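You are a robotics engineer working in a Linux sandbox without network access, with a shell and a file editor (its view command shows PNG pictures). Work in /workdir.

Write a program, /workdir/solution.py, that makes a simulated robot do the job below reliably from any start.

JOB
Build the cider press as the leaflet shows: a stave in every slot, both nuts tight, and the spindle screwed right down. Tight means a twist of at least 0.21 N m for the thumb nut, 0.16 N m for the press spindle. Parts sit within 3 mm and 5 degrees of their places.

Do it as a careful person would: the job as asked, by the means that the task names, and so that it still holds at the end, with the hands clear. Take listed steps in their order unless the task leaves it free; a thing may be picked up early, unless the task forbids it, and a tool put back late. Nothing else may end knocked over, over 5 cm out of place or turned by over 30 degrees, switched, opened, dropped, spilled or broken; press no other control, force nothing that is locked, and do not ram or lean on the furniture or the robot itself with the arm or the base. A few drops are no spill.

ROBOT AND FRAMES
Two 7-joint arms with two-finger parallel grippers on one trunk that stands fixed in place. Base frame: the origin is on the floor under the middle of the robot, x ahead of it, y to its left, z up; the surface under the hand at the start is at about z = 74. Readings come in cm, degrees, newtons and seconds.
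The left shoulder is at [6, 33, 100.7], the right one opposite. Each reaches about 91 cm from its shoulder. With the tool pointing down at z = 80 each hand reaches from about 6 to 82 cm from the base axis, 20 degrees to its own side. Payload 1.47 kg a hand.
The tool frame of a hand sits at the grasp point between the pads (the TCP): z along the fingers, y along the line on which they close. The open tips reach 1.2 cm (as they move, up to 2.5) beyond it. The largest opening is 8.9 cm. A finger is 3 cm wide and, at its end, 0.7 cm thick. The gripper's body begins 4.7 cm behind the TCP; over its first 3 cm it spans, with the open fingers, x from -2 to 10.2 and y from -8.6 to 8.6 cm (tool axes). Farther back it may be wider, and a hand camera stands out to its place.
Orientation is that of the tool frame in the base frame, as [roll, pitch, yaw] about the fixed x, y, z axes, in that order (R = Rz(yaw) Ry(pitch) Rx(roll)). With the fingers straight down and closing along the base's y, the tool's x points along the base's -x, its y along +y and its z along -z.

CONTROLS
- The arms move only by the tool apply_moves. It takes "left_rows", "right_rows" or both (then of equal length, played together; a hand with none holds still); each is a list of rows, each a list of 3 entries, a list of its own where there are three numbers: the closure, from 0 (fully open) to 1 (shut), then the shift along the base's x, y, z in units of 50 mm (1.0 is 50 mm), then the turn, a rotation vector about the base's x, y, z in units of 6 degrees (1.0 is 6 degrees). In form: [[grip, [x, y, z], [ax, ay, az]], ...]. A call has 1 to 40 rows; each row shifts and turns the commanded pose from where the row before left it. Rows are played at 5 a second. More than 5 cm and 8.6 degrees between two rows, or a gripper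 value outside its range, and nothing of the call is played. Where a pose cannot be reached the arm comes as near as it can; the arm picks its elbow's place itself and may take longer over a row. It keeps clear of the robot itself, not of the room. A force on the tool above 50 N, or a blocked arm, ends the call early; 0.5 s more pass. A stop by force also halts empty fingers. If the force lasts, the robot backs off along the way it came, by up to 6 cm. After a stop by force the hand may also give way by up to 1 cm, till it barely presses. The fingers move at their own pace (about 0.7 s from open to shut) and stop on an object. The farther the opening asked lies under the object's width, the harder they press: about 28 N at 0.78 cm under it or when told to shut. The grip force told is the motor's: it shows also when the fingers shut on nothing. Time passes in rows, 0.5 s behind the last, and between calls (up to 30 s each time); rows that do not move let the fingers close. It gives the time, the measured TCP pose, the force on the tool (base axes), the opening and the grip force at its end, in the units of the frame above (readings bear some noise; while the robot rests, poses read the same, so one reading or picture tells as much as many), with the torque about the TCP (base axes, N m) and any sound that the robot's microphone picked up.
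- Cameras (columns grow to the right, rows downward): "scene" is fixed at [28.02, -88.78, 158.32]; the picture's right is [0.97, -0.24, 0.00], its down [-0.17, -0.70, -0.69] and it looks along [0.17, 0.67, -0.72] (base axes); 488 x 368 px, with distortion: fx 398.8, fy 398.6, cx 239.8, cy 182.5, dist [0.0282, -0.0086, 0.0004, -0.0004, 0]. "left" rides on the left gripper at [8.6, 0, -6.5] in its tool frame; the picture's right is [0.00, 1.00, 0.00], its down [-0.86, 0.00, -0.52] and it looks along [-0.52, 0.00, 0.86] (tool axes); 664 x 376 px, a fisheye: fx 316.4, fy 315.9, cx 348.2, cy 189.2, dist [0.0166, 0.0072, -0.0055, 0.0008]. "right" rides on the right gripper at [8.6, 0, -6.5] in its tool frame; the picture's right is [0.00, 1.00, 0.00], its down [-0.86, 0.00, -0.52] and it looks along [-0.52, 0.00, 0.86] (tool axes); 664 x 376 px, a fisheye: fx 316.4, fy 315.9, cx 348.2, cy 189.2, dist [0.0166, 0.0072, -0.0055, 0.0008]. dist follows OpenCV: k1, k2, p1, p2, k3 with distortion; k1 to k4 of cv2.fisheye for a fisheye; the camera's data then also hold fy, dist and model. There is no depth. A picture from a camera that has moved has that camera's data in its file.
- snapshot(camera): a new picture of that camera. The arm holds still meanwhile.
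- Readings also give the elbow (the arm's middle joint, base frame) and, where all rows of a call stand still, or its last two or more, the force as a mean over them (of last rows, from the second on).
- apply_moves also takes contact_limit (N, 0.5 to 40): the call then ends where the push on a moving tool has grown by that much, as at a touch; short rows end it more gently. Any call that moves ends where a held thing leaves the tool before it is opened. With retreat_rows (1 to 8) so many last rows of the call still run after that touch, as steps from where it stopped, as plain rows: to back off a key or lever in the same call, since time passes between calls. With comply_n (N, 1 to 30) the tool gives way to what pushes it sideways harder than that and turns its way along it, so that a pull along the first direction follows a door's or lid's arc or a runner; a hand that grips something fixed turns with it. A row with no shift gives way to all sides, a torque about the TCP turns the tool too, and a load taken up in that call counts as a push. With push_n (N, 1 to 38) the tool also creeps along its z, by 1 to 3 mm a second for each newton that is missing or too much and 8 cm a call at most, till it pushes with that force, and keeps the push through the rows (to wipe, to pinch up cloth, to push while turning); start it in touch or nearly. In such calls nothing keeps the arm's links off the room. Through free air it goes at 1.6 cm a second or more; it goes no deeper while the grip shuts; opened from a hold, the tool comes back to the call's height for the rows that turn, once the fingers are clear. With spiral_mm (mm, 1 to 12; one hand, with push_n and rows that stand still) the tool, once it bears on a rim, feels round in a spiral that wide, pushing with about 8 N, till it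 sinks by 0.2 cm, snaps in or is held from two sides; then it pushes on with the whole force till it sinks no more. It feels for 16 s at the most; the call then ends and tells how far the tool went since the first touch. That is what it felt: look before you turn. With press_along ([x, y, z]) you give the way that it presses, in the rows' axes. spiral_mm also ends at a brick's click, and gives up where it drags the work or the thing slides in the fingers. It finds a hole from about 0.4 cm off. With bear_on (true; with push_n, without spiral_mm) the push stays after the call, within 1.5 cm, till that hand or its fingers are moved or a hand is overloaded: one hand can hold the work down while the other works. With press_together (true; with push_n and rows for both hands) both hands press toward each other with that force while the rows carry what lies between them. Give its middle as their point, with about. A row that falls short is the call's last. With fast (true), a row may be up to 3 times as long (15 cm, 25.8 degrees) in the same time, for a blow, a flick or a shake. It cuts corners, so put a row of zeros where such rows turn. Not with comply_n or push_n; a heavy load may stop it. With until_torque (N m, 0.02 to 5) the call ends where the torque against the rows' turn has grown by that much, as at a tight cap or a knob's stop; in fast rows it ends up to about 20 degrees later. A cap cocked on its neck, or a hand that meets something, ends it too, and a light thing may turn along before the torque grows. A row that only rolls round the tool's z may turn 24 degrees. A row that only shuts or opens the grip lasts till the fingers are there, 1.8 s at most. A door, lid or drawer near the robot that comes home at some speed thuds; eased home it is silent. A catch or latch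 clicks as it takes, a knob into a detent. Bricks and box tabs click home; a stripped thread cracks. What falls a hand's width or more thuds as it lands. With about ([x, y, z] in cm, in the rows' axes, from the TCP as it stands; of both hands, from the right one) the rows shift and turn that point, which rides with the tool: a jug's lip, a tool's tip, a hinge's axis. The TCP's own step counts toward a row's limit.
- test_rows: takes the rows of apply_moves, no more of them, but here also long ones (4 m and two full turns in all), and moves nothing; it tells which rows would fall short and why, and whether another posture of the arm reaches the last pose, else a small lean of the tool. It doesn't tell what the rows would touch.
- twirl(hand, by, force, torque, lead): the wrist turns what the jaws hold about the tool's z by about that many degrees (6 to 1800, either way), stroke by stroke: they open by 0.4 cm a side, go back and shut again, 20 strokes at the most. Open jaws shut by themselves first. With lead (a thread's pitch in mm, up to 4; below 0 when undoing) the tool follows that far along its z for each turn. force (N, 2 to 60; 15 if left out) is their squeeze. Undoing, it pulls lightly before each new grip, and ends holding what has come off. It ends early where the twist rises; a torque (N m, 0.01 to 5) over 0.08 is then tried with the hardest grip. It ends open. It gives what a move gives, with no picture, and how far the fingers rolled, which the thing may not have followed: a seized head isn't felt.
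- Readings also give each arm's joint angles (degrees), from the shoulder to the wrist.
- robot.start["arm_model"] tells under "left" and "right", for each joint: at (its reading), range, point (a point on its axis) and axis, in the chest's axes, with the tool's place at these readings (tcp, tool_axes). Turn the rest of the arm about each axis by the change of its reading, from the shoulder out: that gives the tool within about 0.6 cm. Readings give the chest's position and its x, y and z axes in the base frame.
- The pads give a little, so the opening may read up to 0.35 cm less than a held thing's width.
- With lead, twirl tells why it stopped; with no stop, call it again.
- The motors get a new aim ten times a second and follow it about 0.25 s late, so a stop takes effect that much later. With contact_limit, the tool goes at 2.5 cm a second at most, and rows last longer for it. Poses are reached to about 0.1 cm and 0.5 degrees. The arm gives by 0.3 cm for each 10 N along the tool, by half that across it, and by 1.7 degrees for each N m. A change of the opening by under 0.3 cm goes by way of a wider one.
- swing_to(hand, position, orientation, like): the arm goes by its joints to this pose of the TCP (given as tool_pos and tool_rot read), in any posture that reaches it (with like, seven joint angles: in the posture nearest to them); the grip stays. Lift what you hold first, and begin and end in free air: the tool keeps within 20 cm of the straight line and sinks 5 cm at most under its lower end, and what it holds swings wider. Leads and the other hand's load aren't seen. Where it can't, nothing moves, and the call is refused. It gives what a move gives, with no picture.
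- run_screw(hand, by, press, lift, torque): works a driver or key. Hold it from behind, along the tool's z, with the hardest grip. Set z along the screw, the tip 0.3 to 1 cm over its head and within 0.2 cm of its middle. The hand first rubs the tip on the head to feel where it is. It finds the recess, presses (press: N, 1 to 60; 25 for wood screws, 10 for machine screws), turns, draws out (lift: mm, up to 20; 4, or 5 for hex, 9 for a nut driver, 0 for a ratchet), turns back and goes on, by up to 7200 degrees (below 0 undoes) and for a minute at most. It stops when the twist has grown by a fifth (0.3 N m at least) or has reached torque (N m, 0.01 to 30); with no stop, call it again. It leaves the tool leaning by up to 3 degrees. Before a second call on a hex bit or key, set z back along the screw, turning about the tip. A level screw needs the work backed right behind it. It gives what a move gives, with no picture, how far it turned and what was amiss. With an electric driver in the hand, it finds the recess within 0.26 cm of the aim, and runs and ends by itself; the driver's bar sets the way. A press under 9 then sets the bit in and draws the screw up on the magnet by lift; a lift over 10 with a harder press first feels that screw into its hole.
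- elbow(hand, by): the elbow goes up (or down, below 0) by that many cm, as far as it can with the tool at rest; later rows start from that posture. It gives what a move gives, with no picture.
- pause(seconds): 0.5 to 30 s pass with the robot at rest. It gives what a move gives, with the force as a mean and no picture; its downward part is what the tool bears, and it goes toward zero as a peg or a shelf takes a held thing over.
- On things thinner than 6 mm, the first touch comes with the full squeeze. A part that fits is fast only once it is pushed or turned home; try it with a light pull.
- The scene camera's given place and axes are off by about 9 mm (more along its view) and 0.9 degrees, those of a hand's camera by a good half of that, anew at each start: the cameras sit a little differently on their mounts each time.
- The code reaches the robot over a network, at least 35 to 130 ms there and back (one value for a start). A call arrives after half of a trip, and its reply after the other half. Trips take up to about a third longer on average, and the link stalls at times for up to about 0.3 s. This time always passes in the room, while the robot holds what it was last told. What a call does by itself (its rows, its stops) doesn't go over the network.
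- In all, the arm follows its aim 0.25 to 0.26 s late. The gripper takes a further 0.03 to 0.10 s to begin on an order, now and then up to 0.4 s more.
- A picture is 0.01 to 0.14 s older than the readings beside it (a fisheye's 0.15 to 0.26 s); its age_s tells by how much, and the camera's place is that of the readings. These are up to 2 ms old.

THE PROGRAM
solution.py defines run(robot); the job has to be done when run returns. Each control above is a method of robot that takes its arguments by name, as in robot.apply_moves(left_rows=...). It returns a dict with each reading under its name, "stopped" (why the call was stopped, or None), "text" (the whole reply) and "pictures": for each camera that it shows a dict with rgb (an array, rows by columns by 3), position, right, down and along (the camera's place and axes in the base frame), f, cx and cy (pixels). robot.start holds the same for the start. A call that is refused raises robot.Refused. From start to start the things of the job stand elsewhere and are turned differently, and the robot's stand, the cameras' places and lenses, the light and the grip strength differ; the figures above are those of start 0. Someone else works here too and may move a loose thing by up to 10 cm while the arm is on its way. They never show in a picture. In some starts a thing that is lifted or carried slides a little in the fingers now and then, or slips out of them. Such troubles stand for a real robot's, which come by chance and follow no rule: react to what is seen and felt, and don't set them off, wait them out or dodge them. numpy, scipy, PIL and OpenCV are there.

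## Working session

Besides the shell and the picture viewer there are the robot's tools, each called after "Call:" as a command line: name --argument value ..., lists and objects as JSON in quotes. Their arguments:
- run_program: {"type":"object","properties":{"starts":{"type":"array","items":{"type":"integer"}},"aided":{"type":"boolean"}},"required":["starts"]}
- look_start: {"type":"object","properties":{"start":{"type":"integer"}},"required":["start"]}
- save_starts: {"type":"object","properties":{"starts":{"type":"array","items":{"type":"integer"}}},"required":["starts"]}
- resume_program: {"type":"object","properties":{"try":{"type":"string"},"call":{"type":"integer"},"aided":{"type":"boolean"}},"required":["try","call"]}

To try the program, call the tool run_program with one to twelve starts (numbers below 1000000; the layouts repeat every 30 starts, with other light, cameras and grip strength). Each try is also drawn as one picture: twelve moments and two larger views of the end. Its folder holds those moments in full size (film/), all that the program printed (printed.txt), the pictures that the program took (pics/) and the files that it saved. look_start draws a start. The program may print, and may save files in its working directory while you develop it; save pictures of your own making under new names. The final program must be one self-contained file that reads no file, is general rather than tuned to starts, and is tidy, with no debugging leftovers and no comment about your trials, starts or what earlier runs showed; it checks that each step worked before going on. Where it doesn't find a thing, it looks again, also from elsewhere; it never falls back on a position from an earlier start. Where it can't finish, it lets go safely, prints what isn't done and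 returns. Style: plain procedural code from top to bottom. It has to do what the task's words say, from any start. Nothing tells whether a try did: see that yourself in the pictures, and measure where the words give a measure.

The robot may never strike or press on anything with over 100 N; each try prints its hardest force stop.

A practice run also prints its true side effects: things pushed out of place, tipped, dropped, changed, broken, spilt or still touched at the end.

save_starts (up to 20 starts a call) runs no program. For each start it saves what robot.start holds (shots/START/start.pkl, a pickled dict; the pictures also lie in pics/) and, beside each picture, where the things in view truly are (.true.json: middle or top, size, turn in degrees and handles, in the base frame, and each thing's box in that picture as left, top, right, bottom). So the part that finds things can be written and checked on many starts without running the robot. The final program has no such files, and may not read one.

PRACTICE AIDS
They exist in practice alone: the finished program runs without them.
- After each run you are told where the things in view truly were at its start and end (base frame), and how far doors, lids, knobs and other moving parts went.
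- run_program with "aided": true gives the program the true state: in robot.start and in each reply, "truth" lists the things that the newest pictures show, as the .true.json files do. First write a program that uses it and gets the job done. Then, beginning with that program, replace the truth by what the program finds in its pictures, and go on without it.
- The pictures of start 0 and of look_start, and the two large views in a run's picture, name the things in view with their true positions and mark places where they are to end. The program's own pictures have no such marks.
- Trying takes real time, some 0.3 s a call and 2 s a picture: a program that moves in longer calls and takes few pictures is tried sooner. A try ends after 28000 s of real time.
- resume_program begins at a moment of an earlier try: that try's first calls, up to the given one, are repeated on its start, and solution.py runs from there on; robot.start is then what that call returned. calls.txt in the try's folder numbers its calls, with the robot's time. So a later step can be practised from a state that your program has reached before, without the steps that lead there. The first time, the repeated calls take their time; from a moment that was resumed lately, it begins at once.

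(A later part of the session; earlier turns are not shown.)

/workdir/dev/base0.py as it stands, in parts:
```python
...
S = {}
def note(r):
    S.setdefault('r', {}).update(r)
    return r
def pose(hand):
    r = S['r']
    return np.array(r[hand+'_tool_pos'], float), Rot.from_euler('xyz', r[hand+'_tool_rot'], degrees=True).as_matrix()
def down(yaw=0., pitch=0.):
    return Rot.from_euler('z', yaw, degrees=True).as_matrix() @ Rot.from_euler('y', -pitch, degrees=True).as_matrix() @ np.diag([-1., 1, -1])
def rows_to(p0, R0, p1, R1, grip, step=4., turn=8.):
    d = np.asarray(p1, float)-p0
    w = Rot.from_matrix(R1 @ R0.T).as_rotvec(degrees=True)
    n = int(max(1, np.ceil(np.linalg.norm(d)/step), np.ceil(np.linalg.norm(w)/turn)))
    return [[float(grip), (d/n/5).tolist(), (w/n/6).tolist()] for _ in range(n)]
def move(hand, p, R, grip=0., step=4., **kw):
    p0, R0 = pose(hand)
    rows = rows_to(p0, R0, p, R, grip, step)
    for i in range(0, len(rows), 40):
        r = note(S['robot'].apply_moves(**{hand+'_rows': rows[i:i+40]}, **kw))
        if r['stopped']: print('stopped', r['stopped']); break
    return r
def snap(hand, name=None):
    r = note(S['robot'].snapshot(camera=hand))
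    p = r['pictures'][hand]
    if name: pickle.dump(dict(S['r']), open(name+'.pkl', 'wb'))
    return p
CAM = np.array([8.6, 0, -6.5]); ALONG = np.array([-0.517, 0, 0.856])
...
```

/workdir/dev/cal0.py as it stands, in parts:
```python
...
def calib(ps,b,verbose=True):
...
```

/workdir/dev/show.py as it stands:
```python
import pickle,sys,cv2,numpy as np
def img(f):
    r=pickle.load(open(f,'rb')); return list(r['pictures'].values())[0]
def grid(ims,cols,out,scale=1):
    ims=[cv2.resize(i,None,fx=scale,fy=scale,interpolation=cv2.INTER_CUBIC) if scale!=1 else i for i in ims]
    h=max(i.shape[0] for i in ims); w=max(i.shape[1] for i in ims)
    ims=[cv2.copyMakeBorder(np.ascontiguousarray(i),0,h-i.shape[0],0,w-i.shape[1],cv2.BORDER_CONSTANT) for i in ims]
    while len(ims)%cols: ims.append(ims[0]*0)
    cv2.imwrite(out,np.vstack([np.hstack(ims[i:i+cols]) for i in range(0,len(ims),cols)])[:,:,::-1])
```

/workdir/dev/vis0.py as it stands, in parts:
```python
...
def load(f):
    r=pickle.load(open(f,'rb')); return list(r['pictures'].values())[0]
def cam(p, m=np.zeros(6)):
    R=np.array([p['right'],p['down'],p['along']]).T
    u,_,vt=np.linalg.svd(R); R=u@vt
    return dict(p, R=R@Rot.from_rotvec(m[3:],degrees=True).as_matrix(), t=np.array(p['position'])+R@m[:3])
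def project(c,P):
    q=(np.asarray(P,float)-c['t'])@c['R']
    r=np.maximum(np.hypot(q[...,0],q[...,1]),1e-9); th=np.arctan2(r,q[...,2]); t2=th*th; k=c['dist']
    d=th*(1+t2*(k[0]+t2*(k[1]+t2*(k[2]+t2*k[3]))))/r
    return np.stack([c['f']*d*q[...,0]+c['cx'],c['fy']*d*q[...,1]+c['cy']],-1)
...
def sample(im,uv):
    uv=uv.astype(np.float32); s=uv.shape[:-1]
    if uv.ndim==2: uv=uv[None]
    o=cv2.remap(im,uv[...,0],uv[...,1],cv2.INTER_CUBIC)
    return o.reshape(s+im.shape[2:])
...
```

View /workdir/view/a.png

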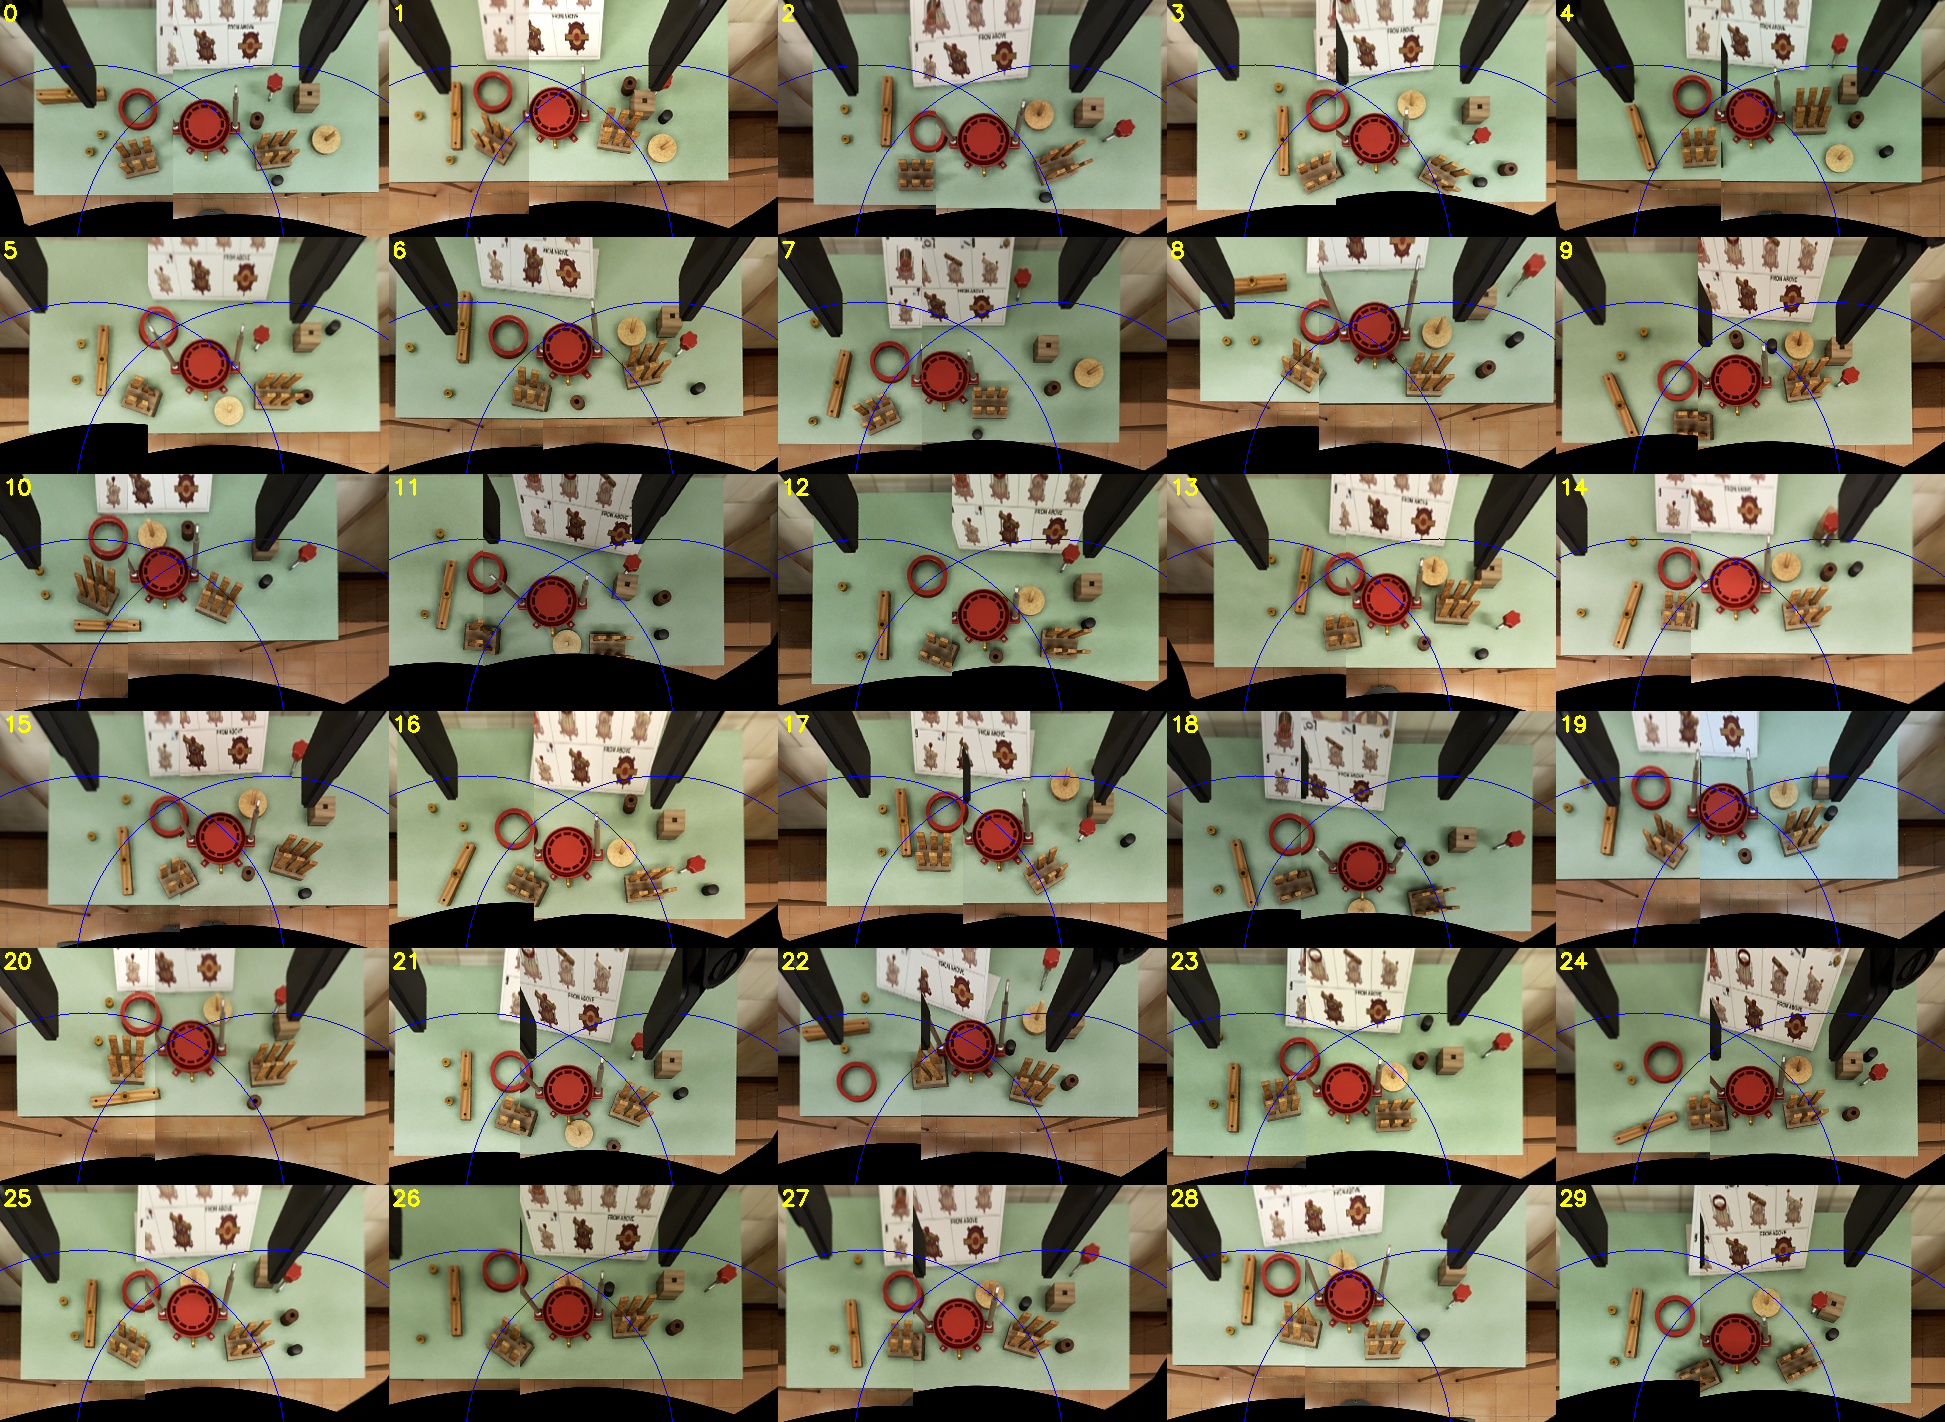

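```bash
cd /workdir; cat dev/base0.py > solution.py; cat >> solution.py <<'E'
def st(hand, tag):
    r=S['r']; print(tag, r['time_s'], r[hand+'_tool_pos'], r[hand+'_tool_rot'], r[hand+'_force'], r[hand+'_joint angles'])
def camrel(hand,p):
    t,R=pose(hand); C=np.array([p['right'],p['down'],p['along']]).T
    print('   cam', np.round(p['position']-t-R@CAM,2), np.round(Rot.from_matrix(R.T@C).as_euler('xyz',degrees=True),2), p['age_s'])
def run(robot):
    S['robot'] = robot; note(robot.start)
    move('left', [35, 38, 112], down(20))
    h='right'
    move(h,[50,-10,100],down(-30)); st(h,'moved')
    for i in range(3): note(robot.pause(seconds=0.5)); st(h,'pause')
    for i in range(3):
        note(robot.apply_moves(right_rows=[[0,[0,0,0],[0,0,0]]])); st(h,'zero')
    for i in range(4):
        note(robot.apply_moves(right_rows=[[0,[0.004,0,0],[0,0,0]]])); st(h,'+0.02x')
    for i in range(4):
        note(robot.apply_moves(right_rows=[[0,[-0.01,0,0],[0,0,0]]])); st(h,'-0.05x')
    note(robot.apply_moves(right_rows=[[0,[0,-0.5,0],[0,0,0]]]*4)); st(h,'-10y')
    note(robot.apply_moves(right_rows=[[0,[0,0.5,0],[0,0,0]]]*4)); st(h,'+10y')
    note(robot.apply_moves(right_rows=[[0,[0,-0.5,0],[0,0,0]]]*4+[[0,[0,0,0],[0,0,0]]]*3)); st(h,'-10y z')
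    note(robot.apply_moves(right_rows=[[0,[0,0.5,0],[0,0,0]]]*4+[[0,[0,0,0],[0,0,0]]]*3)); st(h,'+10y z')
    c=np.array([53.4,-9.8,0])
    for h,sg in (('right',-1),('left',1)):
        for i,(yaw,off,z,pitch) in enumerate([(10,-3,97,0),(10,3,103,0),(70,-4,98,0),(130,0,97,0),(190,-4,98,0),(250,0,97,0),(250,-9,99,15),(180,6,99,-15),(100,6,99,-20)]):
            R=down(sg*yaw,pitch); a=np.radians(sg*yaw)
            p=c+[off*np.cos(a),off*np.sin(a),z]
            move(h,p,R); note(robot.pause(seconds=1.0)); st(h,'v%d %s'%(i,np.round(p,2))); camrel(h,snap(h,h[0]+str(i)))
        move(h,[35,sg*35,108],down(sg*60))
E
```

```text
(no output)
```

Call:
run_program --starts '[0]'

```text
start 0: the program ran to its end; ended at 96 s after 76 calls; force stops 0; side effects: none; picture: runs/007_start0/film.png
truly, at the start (base frame, cm): oak stave middle [38.9, 17.7, 79.8], turned -78.0 degrees; oak stave middle [39.8, 13.8, 79.8], turned -78.0 degrees; oak stave middle [40.6, 9.9, 79.8], turned -78.0 degrees; oak stave middle [44.6, 19.0, 79.8], turned -78.0 degrees; oak stave middle [45.4, 15.1, 79.8], turned -78.0 degrees; oak stave middle [46.3, 11.1, 79.8], turned -78.0 degrees; oak stave middle [40.8, -30.4, 79.8], turned -83.0 degrees; oak stave middle [41.3, -34.3, 79.8], turned -83.0 degrees; oak stave middle [41.8, -38.3, 79.8], turned -83.0 degrees; oak stave middle [46.6, -29.6, 79.8], turned -83.0 degrees; oak stave middle [47.1, -33.6, 79.8], turned -83.0 degrees; oak stave middle [47.5, -37.6, 79.8], turned -83.0 degrees; pressing plate middle [49.9, -54.0, 77.0], turned -99.0 degrees; spacer block middle [56.7, -28.3, 75.5], turned 168.0 degrees; iron thrust block middle [34.8, -35.8, 75.6], turned -171.0 degrees; basket hoop middle [62.3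, 14.9, 75.0], turned -119.0 degrees
truly, at the end (base frame, cm): oak stave middle [38.9, 17.7, 79.8], turned -78.0 degrees; oak stave middle [39.8, 13.8, 79.8], turned -78.0 degrees; oak stave middle [40.6, 9.9, 79.8], turned -78.0 degrees; oak stave middle [44.6, 19.0, 79.8], turned -78.0 degrees; oak stave middle [45.4, 15.1, 79.8], turned -78.0 degrees; oak stave middle [46.3, 11.1, 79.8], turned -78.0 degrees; oak stave middle [40.8, -30.4, 79.8], turned -83.0 degrees; oak stave middle [41.3, -34.3, 79.8], turned -83.0 degrees; oak stave middle [41.8, -38.3, 79.8], turned -83.0 degrees; oak stave middle [46.6, -29.6, 79.8], turned -83.0 degrees; oak stave middle [47.1, -33.6, 79.8], turned -83.0 degrees; oak stave middle [47.5, -37.6, 79.8], turned -83.0 degrees; pressing plate middle [49.9, -54.0, 77.0], turned -99.0 degrees; spacer block middle [56.7, -28.3, 75.5], turned 168.0 degrees; iron thrust block middle [34.8, -35.8, 75.6], turned -171.0 degrees; basket hoop middle [62.3, 14.9, 75.0], turned -119.0 degrees
2, -70.2] [0.0, 1.2, -0.2] [83.2, 22.6, -66.0, 102.6, 21.9, 69.0, 80.9]
   cam [ 0.04 -0.01  0.04] [-3.128e+01 -4.000e-02  8.998e+01] 0.191
v6 [ 56.48 -18.26  99.  ] 47.0 [56.49, -18.39, 99.02] [-179.8, 15.0, -69.8] [0.2, -0.4, -0.3] [61.9, 21.0, -61.3, 98.2, 33.3, 78.7, 62.5]
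   cam [ 0.02 -0.02  0.03] [-3.12e+01 -8.00e-02  9.00e+01] 0.193
v7 [47.4 -9.8 99. ] 51.2 [47.42, -9.75, 99.07] [179.8, -15.1, -0.1] [-0.8, -0.2, -0.3] [87.7, -14.2, -51.6, 125.6, -25.2, 53.5, 49.3]
   cam [0.11 0.04 0.05] [-3.117e+01 -6.000e-02  9.007e+01] 0.192
v8 [ 52.36 -15.71  99.  ] 55.6 [52.38, -15.58, 98.93] [-180.0, -19.8, 80.0] [1.4, 1.1, -0.2] [108.9, -41.5, -80.1, 118.0, -29.3, 59.8, -40.1]
   cam [0.02 0.08 0.06] [-3.106e+01 -5.000e-02  9.005e+01] 0.192
v0 [ 50.45 -10.32  97.  ] 62.6 [50.5, -10.31, 97.4] [179.8, 0.1, -169.6] [0.4, -0.7, 0.1] [42.0, 30.6, 3.2, 74.0, -1.9, 75.5, -124.3]
   cam [-0.15 -0.12  0.03] [-3.114e+01  8.000e-02  9.001e+01] 0.213
v1 [ 56.35  -9.28 103.  ] 65.7 [56.45, -9.29, 102.99] [-179.8, 0.1, -170.1] [0.4, -0.2, -0.6] [38.7, 45.2, 3.0, 40.9, -2.0, 93.7, -129.5]
   cam [-0.16 -0.13  0.01] [-31.1    0.1   90.06] 0.222
v2 [ 52.03 -13.56  98.  ] 69.5 [51.96, -13.55, 97.98] [179.8, 0.0, -110.4] [0.4, 0.6, 0.8] [49.4, 40.2, -7.4, 57.8, 4.9, 82.3, -67.3]
   cam [-0.14 -0.12 -0.01] [-3.121e+01  2.000e-02  9.004e+01] 0.198
v3 [53.4 -9.8 97. ] 73.3 [53.51, -9.73, 96.96] [-179.9, 0.0, -49.7] [0.2, -1.0, 0.3] [52.6, 36.1, -16.6, 67.4, 9.8, 77.8, -12.8]
   cam [-0.12 -0.16  0.  ] [-31.23  -0.1   90.05] 0.22
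v4 [57.34 -9.11 98.  ] 77.2 [57.25, -9.05, 98.07] [-179.9, -0.1, 10.1] [0.0, 0.7, 0.2] [51.5, 45.0, -24.2, 52.4, 16.7, 85.5, 42.5]
   cam [-0.13 -0.15 -0.01] [-31.12  -0.15  90.05] 0.219
v5 [53.4 -9.8 97. ] 81.1 [53.41, -9.86, 97.0] [180.0, 0.2, 69.8] [0.2, 0.4, 0.4] [64.3, 39.9, -36.5, 66.7, 23.0, 80.2, 100.5]
   cam [-0.11 -0.11  0.01] [-3.101e+01 -4.000e-02  9.000e+01] 0.218
v6 [56.48 -1.34 99.  ] 84.0 [56.55, -1.27, 99.0] [179.9, 14.6, 70.0] [-0.5, 0.2, 0.3] [56.2, 29.7, -37.4, 80.2, 33.1, 76.9, 84.6]
   cam [-0.12 -0.09 -0.01] [-3.107e+01  1.000e-02  9.000e+01] 0.194
v7 [47.4 -9.8 99. ] 88.3 [47.32, -9.77, 99.03] [-179.9, -14.7, 0.1] [-0.5, -0.3, 0.8] [76.0, 18.3, -30.4, 95.9, -2.1, 58.3, 48.8]
   cam [-0.07 -0.13  0.04] [-31.11  -0.17  90.  ] 0.203
v8 [52.36 -3.89 99.  ] 92.7 [52.45, -3.95, 98.95] [-179.9, -20.2, -80.0] [0.2, -0.8, 0.4] [53.3, 13.7, -21.4, 101.9, 24.6, 53.5, -59.6]
   cam [-0.13 -0.15  0.02] [-3.122e+01  2.000e-02  8.997e+01] 0.213
```

```bash
cd /workdir; head -32 runs/007_start0/printed.txt; cat > dev/cal1.py <<'E'
import sys; sys.path.insert(0,'/workdir/dev')
from cal0 import *
R='/workdir/runs/007_start0/'
mr,br=calib([load(R+f'r{i}.pkl') for i in range(9)],[53.5,-9.8,79,0,5.9,.5,1.2])
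ml,bl=calib([load(R+f'l{i}.pkl') for i in range(9)],[53.5,-9.8,79,0,5.9,.5,1.2])
pickle.dump((mr,br,ml,bl),open('/workdir/dev/cal0.pkl','wb'))
E
python3 dev/cal1.py
```

```text
moved 4.4 [49.98, -10.15, 100.11] [-179.7, 0.0, 150.2] [0.6, 0.1, 0.0] [62.1, 4.8, -35.9, 106.5, 2.9, 69.8, -124.9]
pause 5.5 [49.94, -10.14, 100.14] [-179.8, 0.0, 150.2] [0.1, -0.1, -0.5] [62.1, 4.7, -35.9, 106.6, 2.9, 69.7, -124.9]
pause 6.6 [49.95, -10.14, 100.14] [-179.8, 0.0, 150.2] [-0.1, -0.4, 0.3] [62.1, 4.8, -35.9, 106.6, 2.9, 69.7, -124.9]
pause 7.6 [49.94, -10.14, 100.14] [-179.8, 0.0, 150.2] [0.5, -0.4, -0.2] [62.1, 4.8, -35.9, 106.6, 2.9, 69.7, -124.9]
zero 8.4 [49.94, -10.14, 100.14] [-179.8, 0.0, 150.2] [-0.1, -0.1, -0.2] [62.1, 4.8, -35.9, 106.6, 2.9, 69.7, -124.9]
zero 9.2 [49.95, -10.14, 100.14] [-179.8, 0.0, 150.2] [-0.8, -0.7, -1.2] [62.1, 4.8, -35.9, 106.6, 2.9, 69.7, -124.9]
zero 10.0 [49.95, -10.14, 100.14] [-179.8, 0.0, 150.2] [0.4, -0.7, 0.8] [62.1, 4.8, -35.9, 106.6, 2.9, 69.7, -124.9]
+0.02x 10.8 [49.95, -10.14, 100.14] [-179.8, 0.0, 150.2] [-0.3, 0.1, 0.3] [62.1, 4.8, -35.9, 106.6, 2.9, 69.7, -124.9]
+0.02x 11.5 [50.07, -10.05, 100.02] [-179.8, 0.0, 150.2] [0.4, -0.5, 0.6] [62.0, 5.1, -35.9, 106.4, 3.1, 69.7, -125.0]
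+0.02x 12.3 [50.06, -10.05, 100.03] [-179.8, 0.0, 150.2] [0.4, -0.1, -0.1] [62.0, 5.1, -35.9, 106.4, 3.1, 69.7, -125.0]
+0.02x 13.1 [50.06, -10.05, 100.03] [-179.8, 0.0, 150.2] [0.4, -0.3, 0.7] [62.0, 5.1, -35.9, 106.4, 3.1, 69.7, -125.0]
-0.05x 13.9 [49.98, -10.03, 100.05] [-179.8, 0.0, 150.2] [-1.1, 1.2, -0.4] [62.1, 4.9, -35.8, 106.6, 3.0, 69.6, -124.8]
-0.05x 14.7 [49.99, -10.04, 100.05] [-179.8, 0.0, 150.2] [-0.5, 0.4, 0.4] [62.1, 4.9, -35.8, 106.6, 3.0, 69.6, -124.9]
-0.05x 15.4 [49.86, -10.0, 100.05] [-179.8, 0.0, 150.2] [-0.2, -0.2, 0.4] [62.2, 4.7, -35.7, 106.8, 2.9, 69.6, -124.7]
-0.05x 16.2 [49.88, -10.01, 100.05] [-179.8, 0.0, 150.2] [0.5, 0.0, 0.6] [62.2, 4.8, -35.7, 106.7, 2.9, 69.6, -124.7]
-10y 17.6 [49.7, -19.98, 99.92] [-180.0, -0.1, 150.1] [0.1, 1.1, -0.1] [56.4, -4.7, -38.6, 115.7, -3.1, 68.1, -131.1]
+10y 19.0 [49.8, -9.96, 100.09] [-180.0, 0.0, 150.0] [-0.1, -0.8, 0.6] [59.6, 4.3, -32.9, 107.0, 2.5, 69.4, -124.1]
-10y z 21.0 [49.84, -19.93, 99.99] [179.9, 0.0, 150.0] [0.0, 0.4, 0.3] [53.7, -4.3, -36.0, 115.4, -2.7, 68.1, -131.3]
+10y z 22.9 [49.9, -9.92, 99.88] [-180.0, 0.0, 150.0] [0.3, 0.5, 0.0] [56.9, 4.5, -30.2, 107.0, 2.5, 69.1, -124.2]
v0 [50.45 -9.28 97.  ] 25.7 [50.48, -9.35, 97.03] [-180.0, 0.0, 169.9] [-0.3, 0.5, -0.6] [55.0, 7.2, -28.3, 108.7, 3.8, 65.0, -144.6]
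   cam [-0.01  0.03  0.03] [-31.09   0.1   90.06] 0.209
v1 [ 56.35 -10.32 103.  ] 28.5 [56.17, -10.29, 102.95] [-180.0, 0.0, 169.9] [0.3, 0.0, -0.5] [48.8, 16.1, -29.0, 88.5, 7.9, 77.5, -150.8]
   cam [0.02 0.04 0.04] [-31.1    0.11  90.05] 0.217
v2 [52.03 -6.04 98.  ] 32.5 [52.12, -6.14, 98.17] [-179.7, 0.0, 110.3] [-0.4, 0.6, -0.4] [60.8, 14.1, -34.2, 99.6, 8.5, 69.1, -86.0]
   cam [0.   0.08 0.01] [-3.107e+01  7.000e-02  9.005e+01] 0.207
v3 [53.4 -9.8 97. ] 36.3 [53.34, -9.78, 96.99] [179.7, 0.1, 50.0] [0.0, 0.4, 0.4] [65.0, 14.3, -42.9, 102.9, 10.2, 66.7, -31.0]
   cam [0.06 0.06 0.04] [-3.109e+01 -3.000e-02  9.003e+01] 0.216
v4 [ 57.34 -10.49  98.  ] 40.1 [57.36, -10.49, 98.04] [179.8, 0.1, -10.2] [0.4, 0.9, -0.6] [64.6, 24.6, -50.4, 92.0, 19.5, 72.9, 21.1]
   cam [0.06 0.04 0.03] [-31.16  -0.14  90.06] 0.192
v5 [53.4 -9.8 97. ] 44.0 [53.38, -9.75, 96.88] [-179.8, -0.2, -70.2] [0.0, 1.2, -0.2] [83.2, 22.6, -66.0, 102.6, 21.9, 69.0, 80.9]
   cam [ 0.04 -0.01  0.04] [-3.128e+01 -4.000e-02  8.998e+01] 0.191
v6 [ 56.48 -18.26  99.  ] 47.0 [56.49, -18.39, 99.02] [-179.8, 15.0, -69.8] [0.2, -0.4, -0.3] [61.9, 21.0, -61.3, 98.2, 33.3, 78.7, 62.5]
[12, 12, 11, 6, 3, 9, 6, 12, 12] [-0.428 -0.029 -0.561  0.121 -0.043  0.108] [53.52  -9.923 78.942  0.156  6.002  0.5    1.2  ]
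[-0.433 -0.113 -0.619 -0.051 -0.049  0.121] [53.532 -9.922 78.968  0.152  6.012  0.513  1.212] [(168, 0.107), (168, 0.102), (168, 0.125), (168, 0.109), (168, 0.125), (168, 0.127), (160, 0.144), (168, 0.135), (168, 0.11)]
[-0.433 -0.113 -0.617 -0.05  -0.047  0.12 ] [53.532 -9.922 78.969  0.156  6.011  0.513  1.212] [(168, 0.114), (168, 0.101), (168, 0.118), (168, 0.102), (168, 0.123), (168, 0.123), (159, 0.148), (168, 0.136), (168, 0.119)]
[-0.433 -0.113 -0.617 -0.05  -0.048  0.121] [53.532 -9.922 78.968  0.155  6.011  0.513  1.212] [(168, 0.113), (168, 0.102), (168, 0.118), (168, 0.102), (168, 0.122), (168, 0.123), (157, 0.143), (168, 0.136), (168, 0.118)]
sd [0.014 0.012 0.015 0.022 0.028 0.021 0.001 0.001 0.007 0.027 0.003 0.001 0.001]
  single [-0.    -0.006 -0.012 -0.049]
  single [ 0.012  0.001 -0.027  0.015]
  single [ 0.004 -0.008 -0.028 -0.02 ]
  single [ 0.008 -0.006 -0.009  0.023]
  single [-0.009  0.001  0.005 -0.007]
  single [ 0.003 -0.001  0.03   0.041]
  single [ 0.003 -0.049  0.05   0.018]
  single [ 0.011  0.009  0.008 -0.011]
  single [-0.007 -0.003 -0.001  0.   ]
[12, 12, 12, 8, 5, 11, 7, 12, 12] [-0.313  0.511 -0.009 -0.052 -0.051 -0.009] [ 53.352 -10.068  78.787   0.079   5.968   0.5     1.2  ]
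[-0.269  0.385 -0.104 -0.308 -0.165  0.035] [ 53.374 -10.078  78.8     0.002   5.986   0.492   1.193] [(168, 0.135), (168, 0.089), (168, 0.101), (168, 0.129), (168, 0.12), (168, 0.103), (154, 0.149), (168, 0.205), (168, 0.118)]
[-0.268  0.383 -0.106 -0.312 -0.166  0.034] [ 53.374 -10.078  78.8     0.004   5.987   0.492   1.193] [(168, 0.139), (168, 0.093), (168, 0.099), (168, 0.131), (168, 0.115), (168, 0.107), (153, 0.139), (168, 0.205), (168, 0.122)]
[-0.268  0.383 -0.106 -0.312 -0.166  0.034] [ 53.374 -10.078  78.8     0.003   5.987   0.492   1.193] [(168, 0.139), (168, 0.093), (168, 0.098), (168, 0.131), (168, 0.116), (168, 0.106), (151, 0.138), (168, 0.205), (168, 0.122)]
sd [0.015 0.012 0.014 0.024 0.03  0.02  0.001 0.001 0.007 0.026 0.002 0.001 0.001]
  single [-0.003 -0.007  0.034 -0.031]
  single [ 0.012  0.004 -0.022  0.005]
  single [-0.004 -0.013  0.011 -0.044]
  single [-0.007 -0.011  0.015  0.047]
  single [-0.01  -0.005 -0.022  0.019]
  single [-0.009 -0.004 -0.014 -0.015]
  single [-0.01  -0.03  -0.059  0.014]
  single [0.025 0.011 0.016 0.008]
  single [-0.011  0.01   0.014 -0.022]
```

```bash
cd /workdir; cat > dev/cal2.py <<'E'
import sys; sys.path.insert(0,'/workdir/dev')
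from cal0 import *
R='/workdir/runs/007_start0/'
def loadt(f):
    r=pickle.load(open(f,'rb')); h,p=list(r['pictures'].items())[0]
    Rt=Rot.from_euler('xyz',r[h+'_tool_rot'],degrees=True).as_matrix(); t=np.array(r[h+'_tool_pos'])
    C=Rt@Rot.from_euler('xyz',[-31.13,0,90],degrees=True).as_matrix()
    return dict(p,position=t+Rt@[8.6,0,-6.5],right=C[:,0],down=C[:,1],along=C[:,2])
if __name__=='__main__':
  mr,br=calib([loadt(R+f'r{i}.pkl') for i in range(9)],[53.5,-9.8,79,0,5.9,.5,1.2])
  ml,bl=calib([loadt(R+f'l{i}.pkl') for i in range(9)],[53.5,-9.8,79,0,5.9,.5,1.2])
  for h in 'rl':
    A=[loadt(R+f'{h}{i}.pkl') for i in range(9)]; B=[load(R+f'{h}{i}.pkl') for i in range(9)]
    def res(x):
        o=[]
        for a,b in zip(A,B):
            ca=cam(a,x[:6]); cb=cam(b); W=Rot.from_rotvec(x[9:12],degrees=True).as_matrix()
            o.append(np.r_[W@(ca['t']-[53,-10,100])+[53,-10,100]+x[6:9]-cb['t'],Rot.from_matrix(W@ca['R']@cb['R'].T).as_rotvec(degrees=True)*.3])
        return np.array(o)
    s=least_squares(lambda x:res(x).ravel(),np.zeros(12)); print(s.x); print(res(s.x)*[1,1,1,3.3,3.3,3.3])
E
python3 dev/cal2.py | grep -v '^\[.*\[(168'
```

```text
[12, 12, 11, 6, 3, 9, 6, 12, 12] [-0.33  -0.061 -0.416  0.216 -0.294  0.347] [ 53.493 -10.004  78.861  -0.108   5.977   0.5     1.2  ]
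sd [0.015 0.012 0.015 0.022 0.03  0.022 0.001 0.001 0.007 0.029 0.003 0.001 0.001]
  single [ 0.007 -0.    -0.005 -0.001]
  single [-0.     0.006  0.001  0.019]
  single [-0.026 -0.009  0.013  0.019]
  single [-0.002  0.008 -0.002  0.002]
  single [-0.    -0.023  0.002 -0.022]
  single [ 0.002 -0.    -0.007 -0.036]
  single [ 0.011 -0.002  0.01  -0.062]
  single [-0.013  0.01   0.014  0.037]
  single [ 0.024  0.006 -0.001  0.034]
[12, 12, 12, 8, 5, 11, 7, 12, 12] [-0.306  0.563 -0.149  0.066 -0.054 -0.05 ] [53.479 -9.998 78.758  0.133  5.999  0.5    1.2  ]
sd [0.016 0.013 0.014 0.024 0.032 0.02  0.001 0.001 0.007 0.028 0.003 0.001 0.001]
  single [ 0.011  0.011  0.014 -0.031]
  single [ 0.008  0.006 -0.03   0.057]
  single [-0.009 -0.002 -0.004 -0.013]
  single [-0.003 -0.015  0.012  0.069]
  single [ 0.012 -0.003  0.002  0.027]
  single [-0.02   0.014  0.02  -0.042]
  single [-0.028 -0.025 -0.041  0.008]
  single [ 0.004 -0.015 -0.002 -0.062]
  single [ 0.019  0.01   0.015 -0.066]
[-0.012 -0.066  0.026 -0.012  0.01  -0.026  0.03   0.037  0.09   0.076  0.001 -0.065]
[[ 0.001  0.01   0.007 -0.039 -0.03   0.024]
 [-0.03  -0.015 -0.004 -0.043 -0.022  0.01 ]
 [ 0.016 -0.01   0.04  -0.023  0.048  0.008]
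 [-0.004  0.005  0.008  0.019  0.019 -0.005]
 [ 0.011 -0.022  0.006 -0.063  0.009  0.021]
 [ 0.011  0.005 -0.016 -0.063 -0.012 -0.062]
 [ 0.008  0.021 -0.026 -0.002  0.039 -0.017]
 [-0.024 -0.001 -0.006  0.001 -0.025  0.019]
 [ 0.012  0.008 -0.009 -0.021 -0.051 -0.006]]
[ 0.012 -0.033  0.005  0.008 -0.023  0.007 -0.131 -0.118  0.026  0.087  0.022 -0.002]
[[-0.003  0.007 -0.019 -0.008  0.021 -0.012]
 [ 0.008  0.007  0.    -0.027 -0.018  0.041]
 [-0.006 -0.023 -0.001 -0.009  0.024  0.024]
 [ 0.002  0.014 -0.007 -0.053  0.014  0.031]
 [ 0.026  0.023  0.019 -0.041  0.002  0.034]
 [-0.002  0.01   0.006 -0.027  0.043 -0.023]
 [ 0.005 -0.014  0.036  0.044  0.06  -0.025]
 [-0.028 -0.01  -0.028 -0.053  0.033 -0.056]
 [-0.003 -0.013 -0.005  0.004 -0.045 -0.034]]
```

```bash
cd /workdir
cat dev/base0.py > solution.py; cat >> solution.py <<'E'
C={}
def go(h,p,R,step=4.,tail=0,tag=''):
    p=np.array(p,float)
    rows=rows_to(*C[h],p,R,0,step)+[[0,[0,0,0],[0,0,0]]]*tail
    note(S['robot'].apply_moves(**{h+'_rows':rows})); C[h]=(p,R)
    t,Rm=pose(h)
    if tag: print(tag,len(rows),np.round(t-p,2),np.round(Rot.from_matrix(Rm@R.T).as_rotvec(degrees=True),2))
def vw(h,target,dist,yaw,pitch,name):
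    R=down(yaw,pitch); p=np.array(target,float)-R@ALONG*dist-R@CAM
    go(h,p,R,tail=3,tag=name); snap(h,name)
def run(robot):
    S['robot'] = robot; note(robot.start)
    for h in('left','right'): C[h]=pose(h)
    go('left',[35,38,112],down(60))
    h='right'; rng=np.random.default_rng(0)
    for i in range(5):
        p=np.array([55,-10,100])+rng.uniform(-4,4,3); R=down(rng.uniform(-150,-30))
        go(h,p,R,tail=2,tag='big')
        go(h,p-[0,0,1],R,step=.25,tail=2,tag=' slow down')
        go(h,p-[0,0,2],R,step=.1,tail=2,tag=' slower down')
        go(h,p-[0,0,2.2],R,step=.2,tail=2,tag=' .2 down')
        go(h,p-[0,0,2.3],R,step=.2,tail=2,tag=' .1 down')
        for j in range(2):
            rows=[[0,[0,0,s*.04],[0,0,0]] for s in(1,-1)]+[[0,[0,0,0],[0,0,0]]]
            note(robot.apply_moves(right_rows=rows)); t,Rm=pose(h); print('  wiggle',np.round(t-C[h][0],2),np.round(Rot.from_matrix(Rm@R.T).as_rotvec(degrees=True),2))
    go(h,[50,-30,102],down(-90))
    for i,y in enumerate((-30,-120,-210)): vw(h,[44.2,-34,84],22,y,0,'r%d'%i)
    go(h,[56,-35,98],down(-60))
    for i,(y,pt) in enumerate(((-30,0),(-90,0),(-30,20))): vw(h,[65,-32,79],22,y,pt,'s%d'%i)
    go(h,[50,-50,98],down(-60))
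    for i,(y,pt) in enumerate(((-60,0),(-150,0),(-150,20))): vw(h,[50,-54,77],22,y,pt,'p%d'%i)
    go(h,[40,-40,98],down(-60))
    for i,(y,pt) in enumerate(((-30,0),(-90,0),(-60,25))): vw(h,[34.8,-35.8,76],22,y,pt,'t%d'%i)
    go(h,[35,-40,108],down(-60))
    h='left'
    for i,(y,pt) in enumerate(((30,0),(150,0),(250,15))): vw(h,[62.3,15,76],27,y,pt,'o%d'%i)
    for i,(y,pt) in enumerate(((20,0),(180,0),(20,20))): vw(h,[68,43,76],24,y,pt,'m%d'%i)
    for i,(y,pt) in enumerate(((20,0),(180,0),(270,20))): vw(h,[49.5,31,75],24,y,pt,'n%d'%i)
E
```

```text
(no output)
```

Call:
run_program --starts '[0]'

```text
start 0: the program ran to its end; ended at 145 s after 83 calls; force stops 0; side effects: none; picture: runs/008_start0/film.png
truly, at the start (base frame, cm): oak stave middle [38.9, 17.7, 79.8], turned -78.0 degrees; oak stave middle [39.8, 13.8, 79.8], turned -78.0 degrees; oak stave middle [40.6, 9.9, 79.8], turned -78.0 degrees; oak stave middle [44.6, 19.0, 79.8], turned -78.0 degrees; oak stave middle [45.4, 15.1, 79.8], turned -78.0 degrees; oak stave middle [46.3, 11.1, 79.8], turned -78.0 degrees; oak stave middle [40.8, -30.4, 79.8], turned -83.0 degrees; oak stave middle [41.3, -34.3, 79.8], turned -83.0 degrees; oak stave middle [41.8, -38.3, 79.8], turned -83.0 degrees; oak stave middle [46.6, -29.6, 79.8], turned -83.0 degrees; oak stave middle [47.1, -33.6, 79.8], turned -83.0 degrees; oak stave middle [47.5, -37.6, 79.8], turned -83.0 degrees; pressing plate middle [49.9, -54.0, 77.0], turned -99.0 degrees; spacer block middle [56.7, -28.3, 75.5], turned 168.0 degrees; iron thrust block middle [34.8, -35.8, 75.6], turned -171.0 degrees; basket hoop middle [62.3, 14.9, 75.0], turned -119.0 degrees
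truly, at the end (base frame, cm): oak stave middle [38.9, 17.7, 79.8], turned -78.0 degrees; oak stave middle [39.8, 13.8, 79.8], turned -78.0 degrees; oak stave middle [40.6, 9.9, 79.8], turned -78.0 degrees; oak stave middle [44.6, 19.0, 79.8], turned -78.0 degrees; oak stave middle [45.4, 15.1, 79.8], turned -78.0 degrees; oak stave middle [46.3, 11.1, 79.8], turned -78.0 degrees; oak stave middle [40.8, -30.4, 79.8], turned -83.0 degrees; oak stave middle [41.3, -34.3, 79.8], turned -83.0 degrees; oak stave middle [41.8, -38.3, 79.8], turned -83.0 degrees; oak stave middle [46.6, -29.6, 79.8], turned -83.0 degrees; oak stave middle [47.1, -33.6, 79.8], turned -83.0 degrees; oak stave middle [47.5, -37.6, 79.8], turned -83.0 degrees; pressing plate middle [49.9, -54.0, 77.0], turned -99.0 degrees; spacer block middle [56.7, -28.3, 75.5], turned 168.0 degrees; iron thrust block middle [34.8, -35.8, 75.6], turned -171.0 degrees; basket hoop middle [62.3, 14.9, 75.0], turned -119.0 degrees
]
  wiggle [ 0.12 -0.04 -0.05] [0.   0.   0.02]
  wiggle [ 0.12  0.05 -0.03] [0.   0.   0.02]
big 13 [ 0.02 -0.01 -0.09] [-0.31 -0.05  0.06]
 slow down 6 [ 0.07  0.08 -0.13] [-0.31 -0.05  0.06]
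 slower down 12 [ 0.09  0.05 -0.03] [-0.31 -0.05  0.06]
 .2 down 4 [ 0.13  0.05 -0.05] [-0.31 -0.05  0.06]
 .1 down 3 [ 0.11  0.04 -0.07] [-0.31 -0.05  0.06]
  wiggle [ 0.01  0.04 -0.03] [-0.31 -0.05  0.06]
  wiggle [ 0.01  0.04 -0.02] [-0.31 -0.05  0.06]
big 13 [ 0.    0.1  -0.18] [ 0.19 -0.12 -0.03]
 slow down 6 [ 0.02  0.11 -0.08] [ 0.19 -0.12 -0.03]
 slower down 12 [ 0.    0.1  -0.11] [ 0.19 -0.12  0.07]
 .2 down 4 [ 0.01  0.06 -0.11] [ 0.19 -0.12 -0.03]
 .1 down 3 [ 0.    0.07 -0.12] [ 0.19 -0.12  0.07]
  wiggle [-0.02 -0.02 -0.12] [ 0.19 -0.12 -0.03]
  wiggle [-0.02 -0.01 -0.03] [ 0.19 -0.12 -0.03]
big 5 [0.02 0.1  0.02] [ 0.22 -0.05  0.02]
 slow down 6 [ 0.    0.03 -0.1 ] [ 0.22 -0.05  0.02]
 slower down 12 [ 0.02  0.03 -0.03] [ 0.22 -0.05  0.02]
 .2 down 4 [-0.02  0.06 -0.06] [ 0.22 -0.05  0.02]
 .1 down 3 [ 0.01  0.08 -0.09] [ 0.22 -0.05  0.02]
  wiggle [ 0.1   0.03 -0.09] [ 0.22 -0.05  0.02]
  wiggle [ 0.09  0.08 -0.12] [ 0.22 -0.05  0.02]
big 6 [0.02 0.07 0.02] [-0.2   0.03 -0.12]
 slow down 6 [ 0.03  0.05 -0.03] [-0.1   0.02 -0.12]
 slower down 12 [-0.01  0.16 -0.01] [-0.1   0.02 -0.12]
 .2 down 4 [ 0.    0.05 -0.03] [-0.1   0.02 -0.12]
 .1 down 3 [ 0.02  0.17 -0.01] [-0.1   0.02 -0.12]
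  wiggle [ 0.01  0.17 -0.02] [-0.1   0.02 -0.12]
  wiggle [-0.03  0.05  0.02] [-0.1   0.02 -0.12]
r0 11 [-0.06  0.04 -0.12] [ 0.09 -0.05  0.1 ]
r1 15 [ 0.08  0.04 -0.07] [ 0.09 -0.05 -0.1 ]
r2 15 [-0.02  0.04 -0.12] [ 0.09 -0.05  0.3 ]
s0 7 [-0.16 -0.01  0.06] [ 0.09 -0.05 -0.  ]
s1 11 [-0.12 -0.11 -0.07] [ 0.1 -0.  -0.1]
s2 11 [-0.14  0.05 -0.03] [-0.08  0.05  0.07]
p0 6 [-0.22 -0.   -0.06] [ 0.05 -0.09 -0.  ]
p1 15 [-0.02 -0.02 -0.05] [ 0.05 -0.09 -0.2 ]
p2 6 [-0.1  -0.01 -0.13] [-0.08 -0.05 -0.07]
t0 7 [-0.13  0.   -0.14] [-0.09  0.05 -0.  ]
t1 11 [-0.17 -0.06 -0.08] [-0.1  0.3  0.1]
t2 8 [-0.22 -0.1  -0.15] [0.04 0.13 0.06]
o0 13 [-0.08 -0.11 -0.1 ] [-0.09 -0.05  0.  ]
o1 19 [0.05 0.03 0.04] [ 0.1   0.17 -0.1 ]
o2 16 [-0.05 -0.   -0.02] [-0.16 -0.15 -0.25]
m0 20 [-0.04  0.17 -0.1 ] [ 0.   0.  -0.1]
m1 24 [-6.45 -1.13 -0.18] [ 1.100e-01  4.500e-01 -1.387e+02]
m2 24 [-6.58 -1.17 -0.12] [  44.5    16.35 -130.62]
n0 8 [-6.53 -1.26 -0.08] [   0.2     0.17 -138.9 ]
n1 24 [-6.6  -1.27 -0.08] [ 8.000e-02  1.700e-01 -1.389e+02]
n2 15 [-3.03 -8.9   1.81] [  9.83  26.31 136.4 ]
```

```bash
cd /workdir; cat > dev/meas0.py <<'E'
import sys; sys.path.insert(0,'/workdir/dev')
from cal2 import *
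from show import grid
import io,contextlib,os
if not os.path.exists('/workdir/dev/cal2.pkl'):
  with contextlib.redirect_stdout(io.StringIO()):
    mr,br=calib([loadt(R+f'r{i}.pkl') for i in range(9)],[53.5,-9.8,79,0,5.9,.5,1.2])
    ml,bl=calib([loadt(R+f'l{i}.pkl') for i in range(9)],[53.5,-9.8,79,0,5.9,.5,1.2])
  pickle.dump((mr,br,ml,bl),open('/workdir/dev/cal2.pkl','wb'))
mr,br,ml,bl=pickle.load(open('/workdir/dev/cal2.pkl','rb'))
def C(f):
    f='/workdir/runs/'+f+'.pkl'; h=list(pickle.load(open(f,'rb'))['pictures'])[0]
    return cam(loadt(f),mr if h=='right' else ml)
def side(c,ctr,z0,z1,hw,res=.02):
    d=np.array(ctr[:2])-c['t'][:2]; d/=np.linalg.norm(d); s=np.array([d[1],-d[0]])
    Z,U=np.meshgrid(np.arange(z1,z0,-res),np.arange(-hw,hw,res),indexing='ij')
    P=np.stack([ctr[0]+U*s[0],ctr[1]+U*s[1],Z],-1); im=sample(c['rgb'],project(c,P)).copy()
    for z in np.arange(np.ceil(z0),z1): 
        y=int((z1-z)/res); cv2.line(im,(0,y),(25,y),(0,0,255),1); cv2.putText(im,str(int(z)),(0,y-2),0,.4,(0,0,255)); cv2.line(im,(int(hw/res)-3,y),(int(hw/res)+3,y),(0,0,255),1)
    for u in np.arange(-int(hw),hw,.5): cv2.line(im,(int((u+hw)/res),0),(int((u+hw)/res),15),(0,0,255),1)
    return im
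if __name__=='__main__':
    print(mr,br,ml,bl)
    ims=[]
    for f,y in(('007_start0/r2',-21),('007_start0/r3',-21),('007_start0/l2',1),('007_start0/r1',-21),('007_start0/r1',1),('007_start0/r8',-21)):
        ims.append(side(C(f),[53.5,y],76,94,2.5,.02))
    for f in('s0','s1','s2'): ims.append(side(C('008_start0/'+f),[65,-32.3],73,85,3.2,.025))
    grid(ims,9,'/workdir/view/a.png')
E
python3 dev/meas0.py
```

```text
[-0.294 -0.142 -0.493  0.039 -0.392  0.436] [ 53.506 -10.004  78.886  -0.227   5.989   0.512   1.209] [-0.278  0.442 -0.258 -0.193 -0.135 -0.003] [ 53.502 -10.008  78.777   0.067   6.02    0.495   1.199]
```

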